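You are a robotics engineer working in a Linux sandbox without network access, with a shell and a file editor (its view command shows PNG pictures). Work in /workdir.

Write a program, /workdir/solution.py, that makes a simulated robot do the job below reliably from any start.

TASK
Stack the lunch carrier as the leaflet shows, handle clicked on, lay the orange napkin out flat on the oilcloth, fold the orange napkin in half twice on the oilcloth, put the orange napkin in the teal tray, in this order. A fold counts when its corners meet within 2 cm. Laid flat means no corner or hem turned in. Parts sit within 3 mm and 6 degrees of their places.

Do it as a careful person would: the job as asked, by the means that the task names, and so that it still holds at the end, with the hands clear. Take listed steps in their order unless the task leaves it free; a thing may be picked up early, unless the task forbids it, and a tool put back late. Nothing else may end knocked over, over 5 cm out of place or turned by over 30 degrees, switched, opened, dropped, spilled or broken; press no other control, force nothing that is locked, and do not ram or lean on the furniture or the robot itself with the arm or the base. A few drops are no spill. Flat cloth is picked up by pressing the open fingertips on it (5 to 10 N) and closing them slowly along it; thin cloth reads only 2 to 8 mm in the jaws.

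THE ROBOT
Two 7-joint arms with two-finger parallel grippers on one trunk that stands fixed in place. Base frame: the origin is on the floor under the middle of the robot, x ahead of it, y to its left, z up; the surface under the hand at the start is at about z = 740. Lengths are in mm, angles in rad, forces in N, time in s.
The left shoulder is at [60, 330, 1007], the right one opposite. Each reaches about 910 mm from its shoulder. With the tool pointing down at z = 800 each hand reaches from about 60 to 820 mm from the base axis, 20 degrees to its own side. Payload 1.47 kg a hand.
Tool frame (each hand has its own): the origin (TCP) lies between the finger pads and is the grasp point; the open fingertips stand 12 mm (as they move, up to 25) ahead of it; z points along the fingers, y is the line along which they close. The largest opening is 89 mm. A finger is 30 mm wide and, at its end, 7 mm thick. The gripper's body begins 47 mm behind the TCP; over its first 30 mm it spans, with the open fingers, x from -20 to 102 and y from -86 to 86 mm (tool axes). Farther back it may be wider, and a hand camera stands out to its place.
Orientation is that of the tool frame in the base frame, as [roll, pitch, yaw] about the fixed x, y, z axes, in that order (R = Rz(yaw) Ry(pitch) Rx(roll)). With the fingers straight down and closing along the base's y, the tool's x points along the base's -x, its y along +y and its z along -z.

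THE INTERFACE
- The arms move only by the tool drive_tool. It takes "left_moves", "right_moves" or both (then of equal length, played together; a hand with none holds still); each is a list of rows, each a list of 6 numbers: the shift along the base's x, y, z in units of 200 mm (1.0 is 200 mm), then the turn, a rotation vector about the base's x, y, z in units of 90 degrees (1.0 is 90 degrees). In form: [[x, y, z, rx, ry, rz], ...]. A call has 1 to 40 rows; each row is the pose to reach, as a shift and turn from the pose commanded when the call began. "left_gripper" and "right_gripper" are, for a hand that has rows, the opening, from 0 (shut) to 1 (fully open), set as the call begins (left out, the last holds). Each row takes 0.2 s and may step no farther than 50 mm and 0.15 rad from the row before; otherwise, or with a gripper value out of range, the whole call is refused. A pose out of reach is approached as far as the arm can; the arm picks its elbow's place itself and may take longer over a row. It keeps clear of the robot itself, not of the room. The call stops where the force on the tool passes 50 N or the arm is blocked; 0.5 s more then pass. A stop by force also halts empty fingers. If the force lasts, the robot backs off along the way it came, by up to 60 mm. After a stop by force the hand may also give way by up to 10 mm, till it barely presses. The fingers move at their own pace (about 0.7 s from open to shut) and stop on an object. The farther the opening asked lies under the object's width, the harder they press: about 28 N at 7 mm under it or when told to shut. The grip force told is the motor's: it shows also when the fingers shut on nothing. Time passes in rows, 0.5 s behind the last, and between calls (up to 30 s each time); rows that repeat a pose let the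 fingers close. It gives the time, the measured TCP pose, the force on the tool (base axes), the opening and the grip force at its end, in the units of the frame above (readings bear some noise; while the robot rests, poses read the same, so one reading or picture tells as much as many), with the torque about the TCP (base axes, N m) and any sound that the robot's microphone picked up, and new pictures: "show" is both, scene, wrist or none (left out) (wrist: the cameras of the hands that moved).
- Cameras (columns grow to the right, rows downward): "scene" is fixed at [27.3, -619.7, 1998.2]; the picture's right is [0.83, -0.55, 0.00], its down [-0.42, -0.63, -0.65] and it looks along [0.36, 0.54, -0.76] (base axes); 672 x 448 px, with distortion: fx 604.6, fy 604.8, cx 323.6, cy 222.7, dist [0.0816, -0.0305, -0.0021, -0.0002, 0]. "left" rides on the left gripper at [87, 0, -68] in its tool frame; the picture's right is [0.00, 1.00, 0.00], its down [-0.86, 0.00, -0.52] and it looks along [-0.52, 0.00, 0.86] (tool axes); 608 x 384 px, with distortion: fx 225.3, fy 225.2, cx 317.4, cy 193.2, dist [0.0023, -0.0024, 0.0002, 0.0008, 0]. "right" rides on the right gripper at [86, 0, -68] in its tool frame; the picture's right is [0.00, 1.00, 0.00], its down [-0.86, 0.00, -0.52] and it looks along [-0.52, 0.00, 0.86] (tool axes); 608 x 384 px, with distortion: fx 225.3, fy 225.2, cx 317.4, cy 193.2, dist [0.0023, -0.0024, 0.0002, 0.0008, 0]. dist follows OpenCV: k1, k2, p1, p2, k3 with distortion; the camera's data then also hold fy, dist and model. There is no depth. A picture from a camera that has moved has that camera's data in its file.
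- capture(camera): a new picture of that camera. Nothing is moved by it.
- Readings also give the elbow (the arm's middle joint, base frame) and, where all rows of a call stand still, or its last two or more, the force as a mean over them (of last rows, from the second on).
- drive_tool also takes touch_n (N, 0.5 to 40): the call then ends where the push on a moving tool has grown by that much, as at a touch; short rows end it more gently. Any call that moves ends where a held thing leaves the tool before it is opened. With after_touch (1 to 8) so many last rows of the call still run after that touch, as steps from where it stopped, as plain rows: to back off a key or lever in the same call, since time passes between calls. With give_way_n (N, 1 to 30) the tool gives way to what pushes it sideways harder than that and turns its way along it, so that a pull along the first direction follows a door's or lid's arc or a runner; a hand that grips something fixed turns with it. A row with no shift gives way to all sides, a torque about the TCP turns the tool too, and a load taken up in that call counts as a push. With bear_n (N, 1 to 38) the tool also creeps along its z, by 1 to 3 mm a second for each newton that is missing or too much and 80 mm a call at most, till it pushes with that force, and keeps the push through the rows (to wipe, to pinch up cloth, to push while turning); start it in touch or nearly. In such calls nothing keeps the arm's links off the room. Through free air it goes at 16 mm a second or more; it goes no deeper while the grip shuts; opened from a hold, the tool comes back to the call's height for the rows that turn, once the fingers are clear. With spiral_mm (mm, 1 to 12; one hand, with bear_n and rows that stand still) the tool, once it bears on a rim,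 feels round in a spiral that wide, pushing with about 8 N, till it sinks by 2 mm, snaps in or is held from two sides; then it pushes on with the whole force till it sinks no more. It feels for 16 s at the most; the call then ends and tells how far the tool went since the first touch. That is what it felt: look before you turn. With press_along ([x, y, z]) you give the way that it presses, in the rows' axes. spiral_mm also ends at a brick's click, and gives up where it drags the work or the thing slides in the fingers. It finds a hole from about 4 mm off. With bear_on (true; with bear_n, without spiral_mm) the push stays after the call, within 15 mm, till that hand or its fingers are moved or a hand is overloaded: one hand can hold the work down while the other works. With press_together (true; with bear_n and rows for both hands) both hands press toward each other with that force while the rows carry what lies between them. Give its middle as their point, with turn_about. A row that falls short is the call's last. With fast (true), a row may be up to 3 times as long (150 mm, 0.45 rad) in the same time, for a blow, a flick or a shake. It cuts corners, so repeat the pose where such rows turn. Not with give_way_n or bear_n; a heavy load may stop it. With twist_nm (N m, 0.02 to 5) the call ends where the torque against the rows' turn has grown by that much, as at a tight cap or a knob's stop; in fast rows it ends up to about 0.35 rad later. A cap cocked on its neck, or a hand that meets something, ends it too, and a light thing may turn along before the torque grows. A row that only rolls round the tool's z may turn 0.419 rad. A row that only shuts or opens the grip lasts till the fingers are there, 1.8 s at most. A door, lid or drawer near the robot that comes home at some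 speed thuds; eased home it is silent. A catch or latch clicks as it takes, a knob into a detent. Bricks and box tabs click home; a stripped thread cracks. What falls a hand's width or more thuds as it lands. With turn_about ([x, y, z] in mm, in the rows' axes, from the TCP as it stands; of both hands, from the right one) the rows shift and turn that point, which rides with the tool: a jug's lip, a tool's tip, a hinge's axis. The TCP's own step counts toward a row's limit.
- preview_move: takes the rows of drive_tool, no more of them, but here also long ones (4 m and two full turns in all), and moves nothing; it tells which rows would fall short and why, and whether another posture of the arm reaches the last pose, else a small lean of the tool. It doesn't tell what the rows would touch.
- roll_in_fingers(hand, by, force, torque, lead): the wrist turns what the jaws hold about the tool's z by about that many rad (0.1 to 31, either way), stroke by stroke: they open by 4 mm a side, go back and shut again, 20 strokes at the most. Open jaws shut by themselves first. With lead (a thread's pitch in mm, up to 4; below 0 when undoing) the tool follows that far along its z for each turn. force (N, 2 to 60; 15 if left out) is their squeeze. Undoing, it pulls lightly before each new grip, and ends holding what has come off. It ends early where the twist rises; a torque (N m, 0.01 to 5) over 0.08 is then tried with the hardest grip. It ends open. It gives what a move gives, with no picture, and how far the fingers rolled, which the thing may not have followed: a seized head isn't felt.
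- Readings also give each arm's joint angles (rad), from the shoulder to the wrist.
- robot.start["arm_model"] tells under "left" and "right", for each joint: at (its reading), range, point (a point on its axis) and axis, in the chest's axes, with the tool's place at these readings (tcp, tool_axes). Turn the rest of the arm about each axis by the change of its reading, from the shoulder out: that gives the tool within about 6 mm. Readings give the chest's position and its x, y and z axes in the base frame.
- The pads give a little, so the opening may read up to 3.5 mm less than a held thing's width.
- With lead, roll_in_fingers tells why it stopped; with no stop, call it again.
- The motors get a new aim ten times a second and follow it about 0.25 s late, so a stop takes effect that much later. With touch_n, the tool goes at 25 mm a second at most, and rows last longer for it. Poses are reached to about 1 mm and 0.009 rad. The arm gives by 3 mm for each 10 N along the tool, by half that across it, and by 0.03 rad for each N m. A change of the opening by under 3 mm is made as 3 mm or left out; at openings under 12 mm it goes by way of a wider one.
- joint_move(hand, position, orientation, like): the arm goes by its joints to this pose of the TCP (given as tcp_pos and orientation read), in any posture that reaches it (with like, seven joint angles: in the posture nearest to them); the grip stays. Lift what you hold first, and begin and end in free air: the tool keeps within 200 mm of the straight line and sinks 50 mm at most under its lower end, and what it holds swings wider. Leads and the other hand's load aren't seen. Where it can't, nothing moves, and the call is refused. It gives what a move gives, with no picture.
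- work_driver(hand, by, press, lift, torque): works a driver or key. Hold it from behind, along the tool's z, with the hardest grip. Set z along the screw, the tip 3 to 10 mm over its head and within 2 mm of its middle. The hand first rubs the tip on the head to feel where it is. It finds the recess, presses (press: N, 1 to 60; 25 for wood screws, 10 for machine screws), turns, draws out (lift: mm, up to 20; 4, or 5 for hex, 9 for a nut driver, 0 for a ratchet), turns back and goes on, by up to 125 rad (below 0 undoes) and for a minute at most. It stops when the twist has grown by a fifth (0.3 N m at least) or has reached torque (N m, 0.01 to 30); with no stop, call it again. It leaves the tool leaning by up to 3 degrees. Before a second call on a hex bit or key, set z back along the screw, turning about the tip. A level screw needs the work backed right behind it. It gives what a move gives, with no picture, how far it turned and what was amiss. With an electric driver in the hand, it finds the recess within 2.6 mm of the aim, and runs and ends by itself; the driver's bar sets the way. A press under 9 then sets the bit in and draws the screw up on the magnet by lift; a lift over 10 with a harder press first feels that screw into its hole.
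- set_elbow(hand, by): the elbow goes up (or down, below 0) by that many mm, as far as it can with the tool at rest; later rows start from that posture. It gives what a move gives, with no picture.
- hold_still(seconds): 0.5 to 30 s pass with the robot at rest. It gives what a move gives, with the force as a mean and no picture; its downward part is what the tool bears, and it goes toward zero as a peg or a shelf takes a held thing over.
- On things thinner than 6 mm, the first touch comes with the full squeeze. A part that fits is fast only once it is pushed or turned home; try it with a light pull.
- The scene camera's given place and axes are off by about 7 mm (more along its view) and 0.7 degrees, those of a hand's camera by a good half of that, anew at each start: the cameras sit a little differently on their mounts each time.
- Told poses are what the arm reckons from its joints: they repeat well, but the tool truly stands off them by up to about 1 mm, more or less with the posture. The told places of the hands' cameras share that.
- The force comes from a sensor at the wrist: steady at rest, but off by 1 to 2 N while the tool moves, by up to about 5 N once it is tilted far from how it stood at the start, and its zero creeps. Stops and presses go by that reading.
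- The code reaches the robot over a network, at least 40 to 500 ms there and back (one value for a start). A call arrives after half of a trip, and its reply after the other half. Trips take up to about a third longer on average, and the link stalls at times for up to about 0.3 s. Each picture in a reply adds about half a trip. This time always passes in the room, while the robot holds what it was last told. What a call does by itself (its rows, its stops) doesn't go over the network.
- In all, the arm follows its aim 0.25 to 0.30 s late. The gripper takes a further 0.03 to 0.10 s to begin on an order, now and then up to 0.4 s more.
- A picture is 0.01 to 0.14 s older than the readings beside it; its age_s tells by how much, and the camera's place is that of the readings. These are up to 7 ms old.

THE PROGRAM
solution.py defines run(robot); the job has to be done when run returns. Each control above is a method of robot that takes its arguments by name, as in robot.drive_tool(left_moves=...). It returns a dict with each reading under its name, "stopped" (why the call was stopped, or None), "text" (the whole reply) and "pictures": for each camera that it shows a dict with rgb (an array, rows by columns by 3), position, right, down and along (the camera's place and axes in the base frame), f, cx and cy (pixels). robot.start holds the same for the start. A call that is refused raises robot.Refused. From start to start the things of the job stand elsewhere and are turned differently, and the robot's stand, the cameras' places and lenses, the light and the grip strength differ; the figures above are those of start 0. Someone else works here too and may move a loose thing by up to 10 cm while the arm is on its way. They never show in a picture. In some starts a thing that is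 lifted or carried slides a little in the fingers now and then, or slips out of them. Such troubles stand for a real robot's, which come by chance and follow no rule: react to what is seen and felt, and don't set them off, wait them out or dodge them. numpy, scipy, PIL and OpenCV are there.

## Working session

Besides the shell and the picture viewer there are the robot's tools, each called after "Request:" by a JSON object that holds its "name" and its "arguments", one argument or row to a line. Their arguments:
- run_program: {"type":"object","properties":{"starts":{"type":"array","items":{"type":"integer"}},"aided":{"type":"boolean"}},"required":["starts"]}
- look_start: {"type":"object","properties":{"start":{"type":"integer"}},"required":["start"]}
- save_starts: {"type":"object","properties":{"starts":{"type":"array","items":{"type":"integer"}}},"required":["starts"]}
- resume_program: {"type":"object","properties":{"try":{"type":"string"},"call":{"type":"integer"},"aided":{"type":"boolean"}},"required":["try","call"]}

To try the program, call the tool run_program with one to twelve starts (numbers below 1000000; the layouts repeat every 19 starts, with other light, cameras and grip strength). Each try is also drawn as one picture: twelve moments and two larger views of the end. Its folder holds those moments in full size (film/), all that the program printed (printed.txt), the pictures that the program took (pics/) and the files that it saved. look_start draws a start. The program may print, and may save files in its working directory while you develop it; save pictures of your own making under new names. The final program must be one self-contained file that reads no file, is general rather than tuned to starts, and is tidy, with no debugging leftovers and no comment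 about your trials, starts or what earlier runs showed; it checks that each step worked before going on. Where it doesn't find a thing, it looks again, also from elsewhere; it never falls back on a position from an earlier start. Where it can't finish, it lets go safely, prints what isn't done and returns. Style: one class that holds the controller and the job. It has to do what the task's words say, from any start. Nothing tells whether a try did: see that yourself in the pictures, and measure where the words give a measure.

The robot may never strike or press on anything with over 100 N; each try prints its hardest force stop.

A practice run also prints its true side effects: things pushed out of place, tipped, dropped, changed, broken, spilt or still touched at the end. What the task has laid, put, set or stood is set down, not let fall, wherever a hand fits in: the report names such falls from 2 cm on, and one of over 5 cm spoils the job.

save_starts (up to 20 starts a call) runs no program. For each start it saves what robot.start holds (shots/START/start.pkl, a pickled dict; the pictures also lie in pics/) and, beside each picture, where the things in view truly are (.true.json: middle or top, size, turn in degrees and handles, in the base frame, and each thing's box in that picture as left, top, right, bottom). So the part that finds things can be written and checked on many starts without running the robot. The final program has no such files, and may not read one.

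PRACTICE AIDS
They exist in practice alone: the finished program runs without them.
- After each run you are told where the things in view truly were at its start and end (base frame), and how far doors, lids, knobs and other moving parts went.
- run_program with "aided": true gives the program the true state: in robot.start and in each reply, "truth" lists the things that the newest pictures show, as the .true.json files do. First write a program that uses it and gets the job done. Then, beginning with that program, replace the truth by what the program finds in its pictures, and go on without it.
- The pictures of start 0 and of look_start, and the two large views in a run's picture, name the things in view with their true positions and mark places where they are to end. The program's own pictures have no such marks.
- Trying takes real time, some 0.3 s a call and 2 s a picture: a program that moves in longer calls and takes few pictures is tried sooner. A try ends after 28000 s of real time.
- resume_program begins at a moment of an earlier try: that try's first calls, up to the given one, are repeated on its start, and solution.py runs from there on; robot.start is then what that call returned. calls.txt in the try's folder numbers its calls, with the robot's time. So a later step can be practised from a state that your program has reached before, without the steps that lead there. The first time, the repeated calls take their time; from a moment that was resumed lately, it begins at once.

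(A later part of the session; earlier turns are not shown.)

```bash
cd /workdir; cat src/60_cloth.py src/70_handling.py
```

```text
    # ---------------------------------------------------------------- seeing the napkin

    def on_oilcloth(self, points, margin=0.0):
        return (abs(apply(inverse(self.oilcloth), points)[..., :2]) < OILCLOTH_HALF - margin).all(-1)

    def cloth_in(self, view, z=TABLE + 2):
        """The napkin in a picture, as a mask over a level, with its outline; None if it isn't there."""
        spots, colours, seen = self.top_view(view, z)
        red, blue, _ = self.tints(colours)
        seen &= spots[..., 0] > TABLE_EDGE - 4
        # This mix of tints is the same on the napkin's orange and on its pale stripes, and lower on the table.
        plaid = 0.39 * np.exp(red) + 0.61 * np.exp(blue)
        wood = seen & (red > 0.08) & (red < 0.36) & (blue > -0.62) & (blue < -0.28)
        if not wood.any():
            return None
        plaid -= np.median(plaid[wood])
        orange = ndimage.binary_opening(seen & (plaid > 0.03) & (plaid < 0.2) & (red > np.median(red[wood]) + 0.21))
        if orange.sum() < 200:
            return None
        apart = 2 * ndimage.distance_transform_edt(~orange)
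        bare = seen & (apart > 20) & self.on_oilcloth(spots, 2)
        nearest = tuple(ndimage.distance_transform_edt(~bare, return_distances=False, return_indices=True))
        ground = np.minimum(ndimage.median_filter(plaid, 9)[nearest], 0) * self.on_oilcloth(spots, 2)
        mask = seen & (apart < 24) & (plaid < 0.25) & (orange | (plaid > (ground + np.median(plaid[orange])) / 2))
        mask = ndimage.binary_opening(ndimage.binary_fill_holes(ndimage.binary_closing(mask)), np.ones((5, 5)))
        for blob in self.blobs(mask, 1000):
            if 0.12 < orange[blob].mean() < 0.8:
                blob = ndimage.binary_fill_holes(ndimage.binary_dilation(blob, mask=plaid > ground / 2 + 0.04))
                border = max(cv2.findContours(blob.astype(np.uint8), cv2.RETR_EXTERNAL, cv2.CHAIN_APPROX_NONE)[0], key=len)
                hidden = ndimage.binary_dilation(blob, iterations=3) & ~seen & (spots[..., 0] > TABLE_EDGE)
                return SimpleNamespace(spots=spots, mask=blob, red=red, whole=not hidden.any(),
                                       share=4 * blob.sum() / NAPKIN ** 2, outline=spots[border[:, 0, 1], border[:, 0, 0]])
        return None

    def cover(self, cloth, points):
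        """How much of each of these points the napkin covers, from 0 to 1."""
        return self.pick(cloth.mask.astype(np.float32), (points - cloth.spots[0, 0])[..., 1::-1] / 2)

    @staticmethod
    def bends(cloth, reach=36):
        """For each point of the outline: the angle that the cloth fills there, and the way into it."""
        offsets = grid(*[np.arange(-reach, reach + 1, 2)] * 2, 0)
        disc = (norm(offsets) <= reach) & (norm(offsets) > reach / 3)
        cells = tuple(np.round((cloth.outline - cloth.spots[0, 0]) / 2).astype(int).T[:2])
        sums = [cv2.filter2D(cloth.mask.astype(np.float32), -1, disc * weight, borderType=cv2.BORDER_CONSTANT)[cells]
                for weight in (360 / disc.sum(), *np.moveaxis(offsets, -1, 0))]
        return sums[0], unit(np.column_stack(sums[1:]))

    @staticmethod
    def squares(cloth):
        """The plaid's orange squares that show about whole, as (middle, heading of a side, area)."""
        def blur(values, sigma):
            return ndimage.gaussian_filter(values * cloth.mask, sigma)

        rise = cloth.red - blur(cloth.red, 9) / np.maximum(blur(1.0, 9), 1e-3)
        along_x, along_y = np.gradient(cloth.red)
        grain = blur((along_x + 1j * along_y) ** 4 / (along_x ** 2 + along_y ** 2 + 1e-4), 4)
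        labels, count = ndimage.label(ndimage.binary_opening(cloth.mask & (rise > 0), np.ones((3, 3))))
        found = []
        for label in range(1, count + 1):
            own = labels == label
            points, angle = cloth.spots[own], np.degrees(np.angle(grain[own].sum())) / 4
            sides = np.sqrt(12) * (points @ turn(UP, angle)).std(0)[:2]
            if 14 < sides.min() and sides.max() < 34 and 4 * len(points) > 330:
                found.append((points.mean(0), angle, 4.0 * len(points)))
        return found

    def facets(self, cloth):
        """Stretches of unbroken plaid, the largest first: each maps (column, row) to a square."""
        left, facets = sorted(self.squares(cloth), key=lambda square: abs(square[2] - SQUARE ** 2)), []
        while left:
            facet, queue = {(0, 0): left.pop(0)}, [(0, 0)]
            for i, k in queue:
                middle, angle, _ = facet[i, k]
                for quarter, key in enumerate(((i + 1, k), (i, k + 1), (i - 1, k), (i, k - 1))):
                    for n, (other, own, area) in enumerate(left):
                        change = wrap(own - angle, 90)
                        along, across = ((other - middle) @ turn(UP, angle + change / 2 + 90 * quarter))[:2]
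                        if key not in facet and abs(change) < 20 and 24 < along < 47 and abs(across) < 9:
                            facet[key] = other, angle + change, area
                            queue.append(key)
                            del left[n]
                            break
            facets.append(facet)
        return sorted(facets, key=len, reverse=True)

    def margin(self, cloth, square, quarter):
        """How far a straight edge of the napkin runs from a square's middle on one side; nan if none is near."""
        out, side = turn(UP, square[1] + 90 * quarter).T[:2]
        depths = self.cover(cloth, square[0] + grid(np.arange(0.5, 40), (-8, 0, 8), 0) @ [out, side, UP]).sum(0)
        return depths.mean() if np.ptp(depths) < 6 and 10 < depths.mean() < 30 else np.nan

    def follow(self, cloth, point, along, inward):
        """The point up to which the napkin's edge runs on straight from a point of it."""
        line = point + np.arange(0, 240, 3)[:, None] * along
        straight = (self.cover(cloth, line + 8 * inward) > 0.5) & (self.cover(cloth, line - 10 * inward) < 0.5)
        return line[max(int(np.cumprod(straight).sum()), 1) - 1] + 1.5 * along

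    def hems(self, cloth):
        """The edges of the napkin that run along its plaid; a fold may look like one.

        Each has points with the cloth to their left, their distances from the first one, the share of it that has
        a hem's margin, and how many of its ends are corners.
        """
        hems = []
        for facet, quarter in product(self.facets(cloth), range(4)):
            rows = {}
            for key, square in facet.items():
                margin = self.margin(cloth, square, quarter)
                if margin > 0:
                    out = toward(square[1] + 90 * quarter)
                    rows.setdefault(key[quarter % 2], []).append((square[0] + margin * out, out, margin))
            for row in (row for row in rows.values() if len(row) > 1):
                along = np.cross(UP, unit(sum(out for _, out, _ in row)))
                points = np.array(sorted((point for point, _, _ in row), key=lambda point: point @ along))
                ends = []
                for near, sense in ((points[:3][::-1], 1), (points[-3:], -1)):
                    way = unit(near[-1] - near[0])
                    ends.append(self.follow(cloth, near[-1], way, sense * np.cross(way, UP)))
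                points = np.vstack([ends[0], points, ends[1]])
                marks = np.r_[0, np.cumsum(norm(np.diff(points, axis=0)))]
                true = (abs(vec(*(margin for _, _, margin in row))[:, None] - HEM_MARGINS) < 3.5).sum(0).max()
                hems.append(SimpleNamespace(points=points, marks=marks, along=along, true=min(true * PLAID_PITCH / marks[-1], 1)))
        for hem in hems:
            hem.corners = [any(abs(hem.along @ other.along) < 0.4 and norm(hem.points[end] - other.points[-1 - end]) < 36
                               for other in hems) for end in (0, -1)]
        return hems

    def sheet(self, cloth):
        """The napkin as a whole sheet, if all of its plaid shows; else None.

        It has the squares' middles, the margins of its last and first row and column, and its flaw: by how much
        its worst hem, corner or pair of squares falls short.
        """
        facet = next(iter(self.facets(cloth)), {})
        if len(facet) != SQUARES ** 2 or (np.ptp(list(facet), axis=0) != SQUARES - 1).any():
            return None
        keys = np.array(sorted(facet)).reshape(SQUARES, SQUARES, 2)
        middles = np.array([[facet[tuple(key)][0] for key in row] for row in keys])
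        seen = np.nan_to_num([[self.margin(cloth, facet[tuple(key)], quarter) for key in side]
                              for quarter, side in enumerate((keys[-1], keys[:, -1], keys[0], keys[:, 0]))])
        margins = HEM_MARGINS[(np.median(seen, 1) > np.roll(np.median(seen, 1), 2)).astype(int)]
        flaws = [(margins[:, None] - seen).max()]
        flaws += [PLAID_PITCH - norm(np.diff(middles, axis=axis)).min() - 2 for axis in (0, 1)]
        for quarter in range(4):
            block = np.rot90(middles, -quarter)[-2:, -2:]
            outs = unit(block[1, 1] - block[(0, 1), (1, 0)])
            corner = block[1, 1] + margins[[quarter, (quarter + 1) % 4]] @ outs
            flaws.append(38 - self.cover(cloth, corner - np.outer(np.arange(-9.5, 40), unit(outs.sum(0)))).sum())
        return SimpleNamespace(middles=middles, margins=margins, flaw=max(flaws))

    def is_flat(self, cloth):
        sheet = self.sheet(cloth)
        return bool(sheet) and sheet.flaw < 6.5

    @staticmethod
    def corners(cloth):
        """The corners of the four-sided figure that fits the napkin's outline, in their order round it."""
        points = cloth.outline[:, :2]
        corners = cv2.boxPoints(cv2.minAreaRect(points.astype(np.float32)))
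        for _ in range(3):
            lines = []
            for a, b in zip(corners, np.roll(corners, -1, 0)):
                along, across = ((points - a) @ turn(UP, heading(b - a))[:2, :2]).T
                own = np.vstack([a, b, points[(abs(along / norm(b - a) - 0.5) < 0.42) & (abs(across) < 30)]])
                vx, vy, x, y = cv2.fitLine(own.astype(np.float32), cv2.DIST_HUBER, 0, 0.01, 0.01).ravel()
                lines.append((-vy, vx, vy * x - vx * y))
            crossings = np.cross(np.roll(lines, 1, 0), lines)
            corners = crossings[:, :2] / crossings[:, 2:]
        return np.column_stack([corners, np.full(4, TABLE)])

    def side_middles(self, cloth):
        corners = self.corners(cloth)
        return (corners + np.roll(corners, -1, 0)) / 2

    def is_folded(self, cloth, folds):
        """Whether the napkin has the size and shape that one or two even folds give it."""
        if abs(cloth.share * 2 ** folds - 1) > 0.2:
            return False
        corners = self.corners(cloth)
        excess = np.sort(norm(corners - np.roll(corners, 1, 0))) - NAPKIN / vec(2, 2, folds, folds)
        return -16 < excess.min() and excess[:2].max() < 12 and excess.max() < 17

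    # ---------------------------------------------------------------- planning how to lay cloth

    def obstacles(self):
        """The posts of the carrier, and of the tray's rim."""
        sides = [box_corners(np.linspace(-1, 1, 16), (-1, 1), [0]) @ turn(UP, angle) for angle in (0, 90)]
        rim = apply(self.tray, (TRAY_HALF - 3) * np.vstack(sides))
        return np.vstack([self.posts(), [(x, y, 4, TABLE + TRAY_HEIGHT) for x, y, _ in rim]])

    def links(self, hand, pose, rise=0.0):
        """Points along the middle of an arm, from the gripper's body to near the elbow.

        Rise is how far the forearm goes from the lowest (0) to the highest (1) that it can be.
        """
        wrist = self.wrist(hand, pose)
        back = SHOULDER[hand] - wrist
        bend = np.arccos(min((FOREARM ** 2 + back @ back - (ARM_LENGTH - FOREARM) ** 2) / (2 * FOREARM * norm(back)), 1))
        forearm = turn(np.cross(back, UP), rise * np.degrees(bend)) @ unit(back)
        bulge = WRIST_BULGE * np.sign(SHOULDER[hand][1]) * unit(np.cross(back, pose[1][:, 2]))
        return np.vstack([pose[0] - np.outer((150, 200, TOOL_LENGTH), pose[1][:, 2]),
                          wrist + np.outer(range(0, 300, 40), forearm), wrist + bulge + np.outer((0, 45, 90, 130), forearm)])

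    def misses_posts(self, hand, pose, gap, posts, margin):
        near = posts[(norm(posts[:, :2] - pose[0][:2]) < 260) & (posts[:, 3] > pose[0][2] - 60)]
        return (self.room(self.links(hand, pose), posts) > 46 + margin
                and (not len(near) or self.clearance(pose, gap, near) > margin))

    def is_clear(self, hand, pose, gap, posts):
        """Whether an arm can take a pose, and then stays off the posts, and its camera off the table."""
        return (self.spare_reach(hand, pose) > 8 and self.spare_twist(hand, pose) > 14 and self.wrist(hand, pose)[0] > 190
                and apply(pose, (103, 0, -47))[2] > TABLE + 22 and self.misses_posts(hand, pose, gap, posts, 9))

    def is_safe(self, plan, posts):
        """Whether the arms can follow a whole plan, and stay off the posts all the way."""
        approach, retreat = self.raised(plan.pinch, HOVERS), self.raised(plan.landing[-1], HOVERS[::-1])
        carry, opening = plan.lift + plan.lay + plan.landing, plan.grips[LEFT].opening
        legs = [(approach, opening), (carry, 0), (plan.lift[-1:] + plan.shortcut[:1], 0),
                (retreat, 4 + (opening if plan.back else SLACK_GAP))]
        return (all(self.misses_posts(hand, pose, gap, posts, 5) for steps, gap in legs for a, b in zip(steps, steps[1:])
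                    for hand in a for pose in poses_between(a[hand], b[hand]))
                and self.can_follow(self.by_hand(approach + carry)))

    @staticmethod
    def by_hand(steps):
        return {hand: [step[hand] for step in steps] for hand in steps[0]}

    def are_apart(self, left, right, gap):
        """Whether the two arms stay off each other at these poses."""
        if norm(self.links(LEFT, left, 1)[:, None] - self.links(RIGHT, right)).min() < 130:
            return False
        boxes, points = self.hand_model(gap)
        own = np.vstack([apply(chain(inverse(a), b), points) for a, b in ((left, right), (right, left))])[:, None]
        return norm(own - np.clip(own, boxes.min(-1), boxes.max(-1))).min() > 20

    @staticmethod
    def tilt(pose):
        """The way that a tool's top leans, as long as the sine of the lean."""
        return at_height(-pose[1][:, 2], 0)

    def stance(self, hand, aim, posts, wish=0, other=None):
        """The pose for an aim whose tilt is nearest to a wished one; None if there is none.

        An aim has a point for the fingertips, the camera's yaw, the place along the fingertips' edge that holds the
        cloth (None: their lowest), and a slide if the fingers are to open or close on the table there.
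        """
        rubbing = aim.slide is not None
        sides = aim.yaw + np.arange(0, 360, 180 if rubbing else 30)
        tilts = [0 * X] + [np.sin(np.radians(lean)) * toward(side) for lean in range(5, 46, 5) for side in sides]
        gap, upright = (aim.opening + 6) * rubbing, aim.roll @ facing(aim.yaw)
        for tilt in sorted(tilts, key=lambda tilt: norm(tilt - wish)):
            rotation = turn(np.cross(UP, tilt), np.degrees(np.arcsin(norm(tilt)))) @ upright
            edge = self.low_edge(rotation) if aim.edge is None else aim.edge
            pose = (aim.point - at_height(edge * rotation[:, 0], -FINGER_HALF_WIDTH * abs(rotation[2, 0]))
                    - self.tip_length(0) * rotation[:, 2], rotation)
            if (self.is_clear(hand, pose, gap, posts) and (not other or self.are_apart(pose, other, gap))
                    and (not rubbing or self.is_clear(hand, shifted(pose, aim.slide), gap, posts))):
                return pose
        return None

    @staticmethod
    def low_edge(rotation):
        """Where along its x the fingertips of a tool touch the table first."""
        return -FINGER_HALF_WIDTH * np.clip(4 * rotation[2, 0], -1, 1)

    def stances(self, aims, posts, wishes):
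        """A stance for each hand that has an aim, tilted as nearly as may be as wished; None if there are none."""
        def misfit(poses):
            return max(norm(self.tilt(pose) - wishes[hand]) for hand, pose in poses.items())

        alone = {hand: self.stance(hand, aim, posts, wishes[hand]) for hand, aim in aims.items()}
        if len(aims) == 1 or not all(alone.values()):
            return alone if all(alone.values()) else None
        options, away = [], unit(aims[RIGHT].point - aims[LEFT].point) - Y
        for share in (0, 0.1, 0.25, 0.5):
            right = self.stance(RIGHT, aims[RIGHT], posts, self.tilt(alone[RIGHT]) + share * unit(away))
            left = self.stance(LEFT, aims[LEFT], posts, wishes[LEFT], right)
            options += [{LEFT: left, RIGHT: right}] if left else []
            if left and misfit({LEFT: left}) < misfit({RIGHT: right}) + 0.1:
                break
        return min(options, key=misfit, default=None)

    @staticmethod
    def over_edge(end, drop):
        """A way to lay the napkin: let it down before the table and draw it over the edge, which keeps it taut."""
        top, brink = TABLE + drop + HEADROOM, vec(TABLE_EDGE - 60, end[1], TABLE + 30)
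        path = [at_height(brink + 120 * X, top), *np.linspace(at_height(brink, top), brink, 3),
                *np.linspace(brink, end + (-20, 0, 30), 8)[1:]]
        return SimpleNamespace(paths=[path], end=end, brush=30 * X, middle=end - drop / 2 * X, pace=dict(step=30))

    @staticmethod
    def in_a_sweep(end, along, drop):
        """A way to lay the napkin: sweep it down on the table, with the hands going along a direction."""
        top = drop + HEADROOM
        paths = [[end - (20 + (1 - gone) * (drop * (1 + spare / 3) - 20)) * along
                  + (top - (gone + spare * (down - gone)) * (top - 30)) * UP for gone, down in LAY_PATH]
                 for spare in (1, 0.6, 0.2)]
        return SimpleNamespace(paths=paths, end=end, brush=30 * along, middle=end - min(drop / 2, 140) * along,
                               pace=dict(step=145, fast=True))

    def over_rim(self, along, far):
        """A way to lay the folded napkin so far into the tray: draw it in over the rim, which keeps its layers even."""
        end, above = self.tray[0] + far * along + TRAY_FLOOR * UP, (TRAY_HEIGHT + 10) * UP
        path = self.in_a_sweep(end - 150 * along + above - 30 * UP, along, NAPKIN / 2).paths[0]
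        return SimpleNamespace(paths=[path + [end - k * along + above for k in (100, 10)]], end=end, brush=10 * along,
                               middle=self.tray[0], pace=dict(step=25))

    def plan_lay(self, grips, way, span=0.0, swing=0.0, ironing=True):
        """Poses to pinch the napkin, hang it up and lay it down in a certain way; None if there are none.

        The fingertips go so far apart (span). A single hand turns by swing; two hands turn till they stand side by side.
        Ironing is to open the fingers on the cloth at the end, which strokes the pinches out.
        """
        posts, first = self.obstacles(), np.mean([grip.held for grip in grips.values()], 0)
        if RIGHT in grips:
            swing = wrap(90 - heading(grips[LEFT].held - first))
        offsets = {LEFT: span / 2 * Y, RIGHT: -span / 2 * Y}
        back = {hand: ironing * turn(UP, swing) @ (grip.point - grip.held) for hand, grip in grips.items()}

        def aims(middle, share=1, slides=None):
            return {hand: SimpleNamespace(
                point=middle + turn(UP, (share - 1) * swing) @ offsets[hand], yaw=yaws[hand] + share * swing,
                edge=self.low_edge(pinch[hand][1]), roll=np.eye(3), slide=slides and slides[hand],
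                opening=grips[hand].opening if ironing else SLACK_GAP) for hand in grips}

        def between(start, stop, route):
            """Stances for steps of (middle, share of the swing), which tilt over from one stance to another."""
            found = []
            for step, share in zip(route, np.linspace(0, 1, len(route))):
                found.append(self.stances(aims(*step), posts, {
                    hand: (1 - share) * self.tilt(start[hand]) + share * self.tilt(stop[hand]) for hand in grips}))
                if not found[-1]:
                    return None
            return found

        for yaws, pinch in self.pinch_options(grips, posts):
            rest = None
            for path in way.paths:
                rise = [(first + (path[0] - first) * (share, share, min(0.5 + 2 * share, 1)), share)
                        for share in np.linspace(0, 1, 3 + int(abs(swing) / 30))]
                fall = [(point, 1) for point in path]
                twists = [[(aim.yaw - heading(aim.point - SHOULDER[hand])) % 360 for hand, aim in aims(*step).items()]
                          for step in rise + fall]
                if abs(np.diff(twists, axis=0)).max() > 180:
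                    continue
                rest = rest or self.stances(aims(way.end + 5 * UP, slides=back), posts,
                                            {hand: self.tilt(pinch[hand]) / 2 for hand in grips})
                if not rest:
                    break
                hang = self.stances(aims(path[0]), posts, {hand: self.tilt(rest[hand]) / 2 for hand in grips})
                lay = hang and between(hang, rest, fall)
                lift = lay and between(pinch, hang, rise)
                if lift:
                    plan = SimpleNamespace(
                        grips=grips, way=way, pinch=pinch, lift=lift, lay=lay[1:], back=ironing and back, stretch=0,
                        shortcut=[step for step, point in zip(lay, path) if point[0] > TABLE_EDGE + 50][1:],
                        landing=[{hand: shifted(pose, 4 * UP - way.brush) for hand, pose in rest.items()}, rest])
                    if self.is_safe(plan, posts):
                        return plan
        return None

    def pinch_options(self, grips, posts):
        """The ways to turn the cameras for some pinches, as (yaws, stances); those that lean least come first."""
        options = []
        for sides in product((90, -90), repeat=len(grips)):
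            yaws = {hand: grips[hand].angle + side for hand, side in zip(grips, sides)}
            pinch = self.stances({hand: SimpleNamespace(point=grip.point, yaw=yaws[hand], edge=None, slide=grip.held - grip.point,
                                                        opening=grip.opening, roll=turn(toward(grip.angle - 90), grip.lean))
                                  for hand, grip in grips.items()}, posts, dict.fromkeys(grips, 0))
            options += [(yaws, pinch)] if pinch else []
        return sorted(options, key=lambda option: sum(norm(self.tilt(pose)) for pose in option[1].values()))

    # ---------------------------------------------------------------- handling cloth

    def follow_steps(self, steps, **options):
        """Lead the hands through a list of stances, also past a slip; returns whether they got to the last."""
        for _ in range(3):
            stopped = self.move_both(self.by_hand(steps), **options)
            if "left the tool" not in (stopped or ""):
                break
            steps = steps[np.argmin([self.error(LEFT, step[LEFT]) for step in steps]):]
        return not stopped and all(self.error(hand, pose) < 25 for hand, pose in steps[-1].items())

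    def raised(self, poses, rises):
        return [{hand: self.within_reach(hand, shifted(pose, rise * UP)) for hand, pose in poses.items()} for rise in rises]

    def touch_down(self, poses, opening):
        """Bring the open fingertips down on the cloth, side by side."""
        if not self.follow_steps(self.raised(poses, HOVERS), gaps=dict.fromkeys(poses, opening), step=40, rest=1):
            raise RuntimeError("the hands can't get down to the napkin")
        for hand, pose in poses.items():
            self.move(hand, shifted(pose, -8 * UP), touch_n=3, step=10)

    def rub(self, slides, start, stop, force):
        """Press the fingertips on the table and take them slowly from one opening to another, while the hands slide."""
        def press(gap, share, rows):
            return self.drive(**{hand + "_moves": [[*(share * slide / 200), 0, 0, 0]] * rows for hand, slide in slides.items()},
                              **{hand + "_gripper": gap / FULL_GAP for hand in slides}, bear_n=force, press_along=[0, 0, -1])

        for rows in (2, 5, 5, 5):
            if press(start, 0, rows):
                raise RuntimeError("the fingertips can't press on the napkin")
            if min(self.force(hand)[2] for hand in slides) > 0.6 * force:
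                break
        way = max(abs(stop - start), *map(norm, slides.values()))
        gaps = np.linspace(start, stop, max(round(way / 13), 1) + 1)[1:]
        for gap in gaps:
            press(gap, 1 / len(gaps), 2)

    def release(self, hands, opening):
        """Open the fingers on the cloth and lift them off."""
        poses = {hand: self.pose(hand) for hand in hands}
        self.follow_steps([poses], gaps=dict.fromkeys(hands, opening + 4), rest=1)
        self.follow_steps(self.raised(poses, np.linspace(0, max(SAFE_HEIGHT - poses[LEFT][0][2], 0), 6)[1:]))

    def draw_taut(self, plan):
        """Move the left hand aside till the hanging napkin pulls, and keep it so far out for the rest of a plan."""
        start = self.pose(LEFT)
        self.shift(LEFT, plan.stretch * Y, touch_n=3, step=15)
        gain = (self.pose(LEFT)[0] - start[0]) * Y - 10 * Y
        self.move(LEFT, shifted(start, gain))
        for step in plan.lay + plan.landing:
            step[LEFT] = shifted(step[LEFT], gain)

    def catch_tent(self):
        """The left hand pinches two layers where a fold joins them and raises a tent; the right one closes on that."""
        self.shift(RIGHT, 8 * UP, gap=66)
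        self.rub({LEFT: 0 * X}, PINCH_GAP, 0, 6)
        self.shift(LEFT, 45 * UP, step=10, rest=3)
        for gap in (40, 20, 0):
            self.set_gap(RIGHT, gap)

    def carry(self, plan):
        """Hang the pinched napkin up and bring it down again; with a hold lost, it doesn't leave the table."""
        def holding():
            return all(self.gap(hand) > 0.9 for hand in plan.grips)

        hung = self.follow_steps(plan.lift, step=35, rest=6)
        if hung and holding() and plan.stretch:
            self.draw_taut(plan)
        laid = hung and holding() and self.follow_steps(plan.lay, rest=1, **plan.way.pace)
        if not laid:
            self.follow_steps(plan.shortcut, step=25)
        if not (self.follow_steps(plan.landing, step=12, rest=1) and laid and holding()):
            raise RuntimeError("the napkin couldn't be laid down as planned")

    def lay(self, plans, tent=False):
        """Pinch the napkin, hang it up, lay it down and let go, by the first of some plans that can be done."""
        plan = next(filter(None, plans), None)
        if not plan:
            raise RuntimeError("the hands can't get at the napkin")
        slides = {hand: grip.held - grip.point - grip.opening / 2 * np.sin(np.radians(grip.lean)) * UP
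                  for hand, grip in plan.grips.items()}
        opening, misses = plan.grips[LEFT].opening, self.misses
        self.misses = misses + [grip.point for grip in plan.grips.values()]
        try:
            self.touch_down(plan.pinch, opening)
            if tent:
                self.catch_tent()
            else:
                self.rub(slides, opening, 0, 6)
            missed = [grip.point for hand, grip in plan.grips.items() if not 1.3 < self.gap(hand) < 30]
            self.misses = missed and misses + missed
            if missed:
                if tent:
                    self.move(LEFT, plan.pinch[LEFT], touch_n=3)
                self.rub({hand: -slide for hand, slide in slides.items()}, 0, opening + 2, 3)
                raise RuntimeError("the fingers didn't get a good hold of the napkin")
            self.napkin, self.last_held = plan.way.middle, plan.way.end
            self.carry(plan)
            if plan.back:
                self.rub(plan.back, 0, opening + 2, 3)
            else:
                opening = SLACK_GAP
        finally:
            self.release(plan.grips, opening)
```

```bash
cd /workdir; cat src/80_napkin.py src/90_run.py
```

```text
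    # ---------------------------------------------------------------- finding the napkin and the tray

    def look_down(self, target, height=1075):
        """A picture from the left hand, straight above a place."""
        self.clear_for(LEFT)
        view = self.look_at(LEFT, at_height(target, TABLE) - (height - 670) / 3 * X, height, facing(180, 17), gap=0)
        self.unwind(LEFT)
        return view

    def teal_patches(self, view):
        spots, colours, seen = self.top_view(view, TABLE + TRAY_HEIGHT)
        red, blue, _ = self.tints(colours)
        return [spots[blob] for blob in self.blobs(seen & (red < -0.45) & (abs(blue) < 0.25), 1500)]

    def find_tray(self):
        known = [] if self.tray is None else [self.tray[0]]
        for place in known + [self.oilcloth[0] + (x, y, 0) for x, y in ((150, 300), (0, 400), (150, 100), (-50, 200))]:
            for patch in self.teal_patches(self.look_down(place)):
                middle, size, angle = cv2.minAreaRect(patch[:, :2].astype(np.float32))
                if abs(np.subtract(size, 2 * TRAY_HALF)).max() < 14:
                    self.tray = vec(*middle, TABLE), turn(UP, wrap(angle, 90))
                    return self.tray
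        raise RuntimeError("the tray wasn't found")

    def in_tray(self, points, margin=0.0):
        return (abs(apply(inverse(self.tray), points)[..., :2]) < TRAY_HALF - margin).all(-1)

    def see_napkin(self):
        """Look at the whole napkin from above, and find the tray anew if it shows elsewhere."""
        places = [self.oilcloth[0] + (x, y, 0) for x, y in ((-80, 300), (-20, 20), (-100, 450), (150, 300), (-100, -200))]
        for target in ([] if self.napkin is None else [self.napkin]) + places:
            for height in (1100, 1110, 1150):
                view = self.look_down(target, height)
                cloth = self.cloth_in(view)
                if not cloth:
                    break
                target = self.napkin = (cloth.outline.min(0) + cloth.outline.max(0)) / 2
                if cloth.whole or height == 1150:
                    if any(self.in_tray(patch, -8).mean() < 0.95 for patch in self.teal_patches(view)[:1]):
                        self.attempt(self.find_tray)
                    return cloth
        raise RuntimeError("the napkin wasn't found")

    # ---------------------------------------------------------------- spreading the napkin

    @staticmethod
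    def grip(point, closing, opening=PINCH_GAP, sliding=True, lean=0.0):
        """A pinch at a point.

        A hand that slides along its closing direction keeps the finger on that side in place.
        With a lean, the other finger is the lower one.
        """
        point = at_height(point, TABLE)
        return SimpleNamespace(point=point, angle=heading(closing), opening=opening, lean=lean,
                               held=point + sliding * opening / 2 * unit(closing))

    def is_sound(self, cloth, grip):
        """Whether both fingers would come down on cloth, and not where a pinch has just failed."""
        return (grip.point[0] > TABLE_EDGE + 28 and all(norm(grip.point - miss) > 12 for miss in self.misses)
                and self.cover(cloth, grip.point + np.outer((-23, 0, 23), toward(grip.angle))).min() > 0.5)

    def hem_grip(self, hem, mark, slant):
        """A pinch so far along a hem that closes across it (slant 0), or along it (90) or against it (-90)."""
        before, point, after = np.transpose([np.interp(mark + vec(-30, 0, 30), hem.marks, row) for row in hem.points.T])
        along = unit(after - before)
        inward = np.cross(UP, along)
        grip = self.grip(point + (13 if slant else 29) * inward, turn(UP, -slant) @ inward)
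        grip.mark, grip.depth = mark + (grip.held - grip.point) @ along, (grip.held - point) @ inward
        return grip

    def tip_grips(self, cloth):
        """Pinches at the points where the napkin's outline stands out, the sharpest first."""
        angles, inward = self.bends(cloth)
        tips = np.nonzero((angles == ndimage.minimum_filter(angles, 15, mode="wrap")) & (angles < 175))[0]
        options = [[self.grip(cloth.outline[k] + depth * inward[k], inward[k]) for depth in (38, 54)]
                   for k in tips[np.argsort(angles[tips])]]
        return [grip for grips in options for grip in [grip for grip in grips if self.is_sound(cloth, grip)][:1]]

    def hem_holds(self, cloth):
        """Pairs of pinches on a hem, the most promising first.

        Sense is 1 if the napkin keeps its side up when it is laid away from the robot, and -1 if toward it.
        Outboard is how much of the hem is taken to lie beyond the right hand.
        """
        holds = []
        for hem in self.hems(cloth):
            length, sense = hem.marks[-1], 1 if abs(wrap(heading(hem.along) - 52)) < 83 else -1
            merit = 60 * hem.true + 30 * sense + 40 * self.chance.random()
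            if self.last_held is not None and norm(hem.points.mean(0) - self.last_held) < 70:
                merit -= 60
            for a, b, slant_a, slant_b in product(*2 * [(30, 45, 70, 105, 140)], *2 * [(0, 90)]):
                if length - a - b < 95 + (slant_a + slant_b) / 3:
                    continue
                grips = self.hem_grip(hem, a, slant_a), self.hem_grip(hem, length - b, -slant_b)
                corners = hem.corners[0] and a < 50, hem.corners[1] and b < 50
                gain = (length - a - b) * (0.5 + hem.true / 2) + 50 * sum(corners) - (slant_a + slant_b) / 2
                if merit + gain > 110 and all(self.is_sound(cloth, grip) for grip in grips):
                    holds.append(SimpleNamespace(merit=merit + gain, grips=dict(zip((RIGHT, LEFT), grips[::sense])),
                                                 sense=sense, outboard=np.where(corners, (a, b), 45)[::sense][0]))
                    holds[-1].kind = f"hem{sense:+d} {length:.0f}/{hem.true:.1f} c{sum(corners)} {a},{b} {slant_a},{slant_b}"  # DEV
        return sorted(holds, key=lambda hold: -hold.merit)

    def beside_carrier(self, x, room, limits):
        """A place so far ahead of the oilcloth's middle and so far left of the carrier, within limits either way."""
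        posts, middle = self.posts(), self.oilcloth[0]
        return middle + (x, np.clip((posts[:, 1] + posts[:, 2]).max() + room - middle[1], *limits), 0)

    def plan_hem_lay(self, hold):
        """Plan a lay by a hem that leaves the napkin as near to the oilcloth's middle as the arms allow."""
        right, left = hold.grips[RIGHT], hold.grips[LEFT]
        span, depth = abs(left.mark - right.mark) - 2, (left.depth + right.depth) / 2
        offset = hold.sense * (NAPKIN / 2 - depth), hold.outboard + (span - NAPKIN) / 2, 0
        for x in (-20, -45, -62, -78, -110) if hold.sense > 0 else (-20, -45):
            end, drop = self.beside_carrier(x, 205, (-15, 28)) + offset, NAPKIN - depth + 20
            way = self.over_edge(end, drop) if hold.sense > 0 else self.in_a_sweep(end, -X, drop)
            plan = self.plan_lay(hold.grips, way, span)
            if plan:
                self.kind = self.kind[:5] + f'{x}' + self.kind[5:]  # DEV
                return plan
        return None

    def plan_tip_lay(self, grips):
        """Plan a lay by any two pinches, which are drawn apart while the napkin hangs."""
        span, posts = norm(grips[0].held - grips[1].held), self.obstacles()
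        end = at_height((TABLE_EDGE + 215, self.beside_carrier(0, 85, (-150, -90))[1] + span / 2), TABLE)
        for right, left in sorted((grips, grips[::-1]), key=lambda pair: norm(pair[0].point - SHOULDER[RIGHT])):
            plan = (abs(wrap(heading(left.point - right.point) - 70)) < 100
                    and self.plan_lay({RIGHT: right, LEFT: left}, self.over_edge(end, 280), span))
            if plan:
                plan.stretch = max(330 - span, 0)
                stretched = [shifted(plan.landing[-1][LEFT], (30, share * plan.stretch, 0)) for share in (0.5, 1)]
                if all(self.is_clear(LEFT, pose, PINCH_GAP, posts) for pose in stretched):
                    return plan
        return None

    def spreading_plans(self, cloth):
        """Ways to open the napkin further, the most promising first; None stands for one that can't be done."""
        posts, tips = self.obstacles(), self.tip_grips(cloth)

        @lru_cache(None)
        def right_can_at(x, y, angle):
            return bool(self.pinch_options({RIGHT: self.grip((x, y), toward(angle))}, posts))

        def right_can(grip):
            return right_can_at(*grip.point[:2], grip.angle)

        def spacing(grips):
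            return norm(grips[0].held - grips[1].held)

        if self.stalls < 3:
            for hold in islice((hold for hold in self.hem_holds(cloth) if right_can(hold.grips[RIGHT])), 20):
                self.kind = hold.kind  # DEV
                yield self.plan_hem_lay(hold)
            for grips in sorted(combinations(tips, 2), key=lambda grips: 60 * self.chance.random() - spacing(grips)):
                if 130 < spacing(grips) < 320 and any(map(right_can, grips)):
                    self.kind = f"pair {spacing(grips):.0f}"  # DEV
                    yield self.plan_tip_lay(grips)
        self.stalls, self.widest = 0, 0
        depths = ndimage.distance_transform_edt(cloth.mask)
        deepest = cloth.spots[np.unravel_index(depths.argmax(), depths.shape)]
        central = [self.grip(deepest, toward(angle + 90 * self.chance.random())) for angle in (0, 90)]
        end = at_height((TABLE_EDGE + 130, self.beside_carrier(0, 85, (-130, -90))[1]), TABLE)
        for grip in tips[:max(3 - len(self.misses), 0)] + central + tips:
            self.kind = "single"  # DEV
            yield self.plan_lay({LEFT: grip}, self.in_a_sweep(end, toward(-100 + 15 * self.chance.random()), 390))

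    def slide(self, by):
        """Press the open fingertips on the napkin, ahead of its middle, and draw it along the table."""
        self.kind = "slide"  # DEV
        for reach in (90, 45):
            grip = self.grip(self.napkin + reach * unit(by), np.cross(UP, by), 76, sliding=False)
            grip.held = grip.point + by
            for _, poses in self.pinch_options({LEFT: grip}, self.obstacles()):
                try:
                    self.touch_down(poses, grip.opening)
                    self.rub({LEFT: by}, grip.opening, grip.opening, 4)
                finally:
                    self.release([LEFT], grip.opening)
                self.napkin = self.napkin + by
                return
        raise RuntimeError("the left hand can't get at the napkin")

    def spread(self, cloth):
        """Slide a napkin that only lies in the wrong place; else hang it up and lay it down once."""
        by = self.beside_carrier(-12, 205, (0, 12)) - at_height(self.napkin, TABLE)
        astray = self.is_flat(cloth) or cloth.share > 0.78 and cloth.outline[:, 0].min() < TABLE_EDGE
        self.slides = self.slides + 1 if astray and self.slides < 2 and norm(by) > 8 else 0
        if self.slides:
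            self.slide(by)
        else:
            self.stalls = 0 if cloth.share > min(self.widest + 0.04, 0.75) else self.stalls + 1
            self.widest = max(self.widest, cloth.share)
            self.lay(self.spreading_plans(cloth))

    # ---------------------------------------------------------------- folding the napkin

    def fold_plans(self, right, left, insets, ends):
        """Plans to hang the napkin up by the line between two points of its edges, and to lay it down double."""
        along = unit(left - right)
        for inset, x in product(insets, ends):
            grips = {hand: self.grip(point, np.cross(UP, along), sliding=False)
                     for hand, point in ((RIGHT, right + inset * along), (LEFT, left - inset * along))}
            way = self.over_edge(self.beside_carrier(x, 215, (0, 25)), NAPKIN / 2)
            yield self.plan_lay(grips, way, norm(left - right) - 2 * inset - 1, ironing=False)

    def fold_first(self, cloth):
        """Fold the flat napkin along the middle line that runs from side to side."""
        sheet, lines = self.sheet(cloth), []
        for axis in (0, 1):
            share = 0.5 + (sheet.margins[axis] - sheet.margins[axis + 2]) / 2 / PLAID_PITCH
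            line = (1 - share) * sheet.middles.take(3, axis) + share * sheet.middles.take(4, axis)
            lines.append([line[0] + sheet.margins[3 - axis] * unit(line[0] - line[2]),
                          line[-1] + sheet.margins[1 - axis] * unit(line[-1] - line[-3])])
        right, left = sorted(max(lines, key=lambda ends: abs(ends[0] - ends[1])[1]), key=lambda end: end[1])
        self.lay(self.fold_plans(right, left, (22, 40, 60), (30, 0)))

    def fold_second(self, cloth):
        """Fold the halved napkin along its short middle line; the first fold lies on the far side."""
        middles = self.side_middles(cloth)
        hems, fold = sorted(min((middles[::2], middles[1::2]), key=lambda ends: norm(ends[0] - ends[1])),
                            key=lambda end: end[0])
        self.lay(self.fold_plans(hems, fold, (25, 18), (10, -15)), tent=True)

    def put_in_tray(self, cloth):
        """Scoop the folded napkin up by its last fold, on the far side, and lay it in the tray."""
        self.find_tray()
        middles = self.side_middles(self.see_napkin())
        fold = max(middles, key=lambda middle: middle[0])
        inward = unit(middles.mean(0) - fold)
        grip = self.grip(fold + 2 * inward, inward, lean=20)
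        sides = sorted(ring(1, 4) @ self.tray[1].T, key=lambda side: -side @ toward(60))[:2]
        self.lay(self.plan_lay({LEFT: grip}, self.over_rim(side, far), swing=wrap(heading(side) - heading(-inward)),
                               ironing=False) for side in sides for far in (62, 58, 54))

    def progress(self, cloth):
        """How many of the napkin's steps would leave it as it looks."""
        if self.on_oilcloth(cloth.outline, -3).all():
            return 1 if self.is_flat(cloth) else 2 if self.is_folded(cloth, 1) else 3 if self.is_folded(cloth, 2) else 0
        return 4 if self.in_tray(cloth.outline, 2).all() and self.is_folded(cloth, 2) else 0

    def do_napkin(self):
        """Take the napkin through its steps, each checked by a look; after one that went wrong, spread it anew."""
        steps = [(self.spread, "laid flat"), (self.fold_first, "folded"), (self.fold_second, "folded twice"),
                 (self.put_in_tray, "in the tray")]
        self.achieve("the napkin isn't begun: the tray wasn't found", self.find_tray, lambda: self.tray, 2)
        done = repeats = 0
        for _ in range(MOST_LAYS):
            cloth = self.attempt(self.see_napkin) or self.see_napkin()
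            seen = self.progress(cloth)
            repeats = repeats + 1 if seen == done else 0
            done = seen if seen in (1, done, done + 1) and repeats < 3 else 0
            if done == len(steps):
                return
            self.attempt(lambda: steps[done][0](cloth))
        raise RuntimeError(f"the napkin isn't {steps[done][1]}")

    # ---------------------------------------------------------------- the job

    def attempt(self, step):
        """Run a step and return its result; after trouble, say so and return None."""
        try:
            return step()
        except (RuntimeError, self.robot.Refused) as trouble:
            print("Trouble:", trouble)
            return None

    def achieve(self, lack, step, done, tries=5):
        """Repeat a step till a check shows that it worked; lack says what isn't done otherwise."""
        for _ in range(tries):
            self.attempt(step)
            self.free_hands()
            if self.attempt(done):
                return
        raise RuntimeError(lack)

    def free_hands(self):
        for hand in 2 * list(OTHER):
            if self.held[hand]:
                self.attempt(lambda: self.put_back(hand))

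    def run(self):
        todo = ["stacking the carrier", "laying out, folding and putting away the napkin"]
        try:
            self.achieve("the oilcloth wasn't found", self.calibrate, lambda: self.oilcloth, 3)
            for part in (self.stack_carrier, self.do_napkin):
                part()
                todo.pop(0)
            print("Done: the carrier is stacked, and the napkin lies folded in the tray.")
        except (RuntimeError, self.robot.Refused) as lack:
            print(f"Not done: {' and '.join(todo)}, as {lack}.")
        self.free_hands()
        for hand in OTHER:
            self.attempt(lambda: self.park(hand))


def run(robot):
    LunchJob(robot).run()
```

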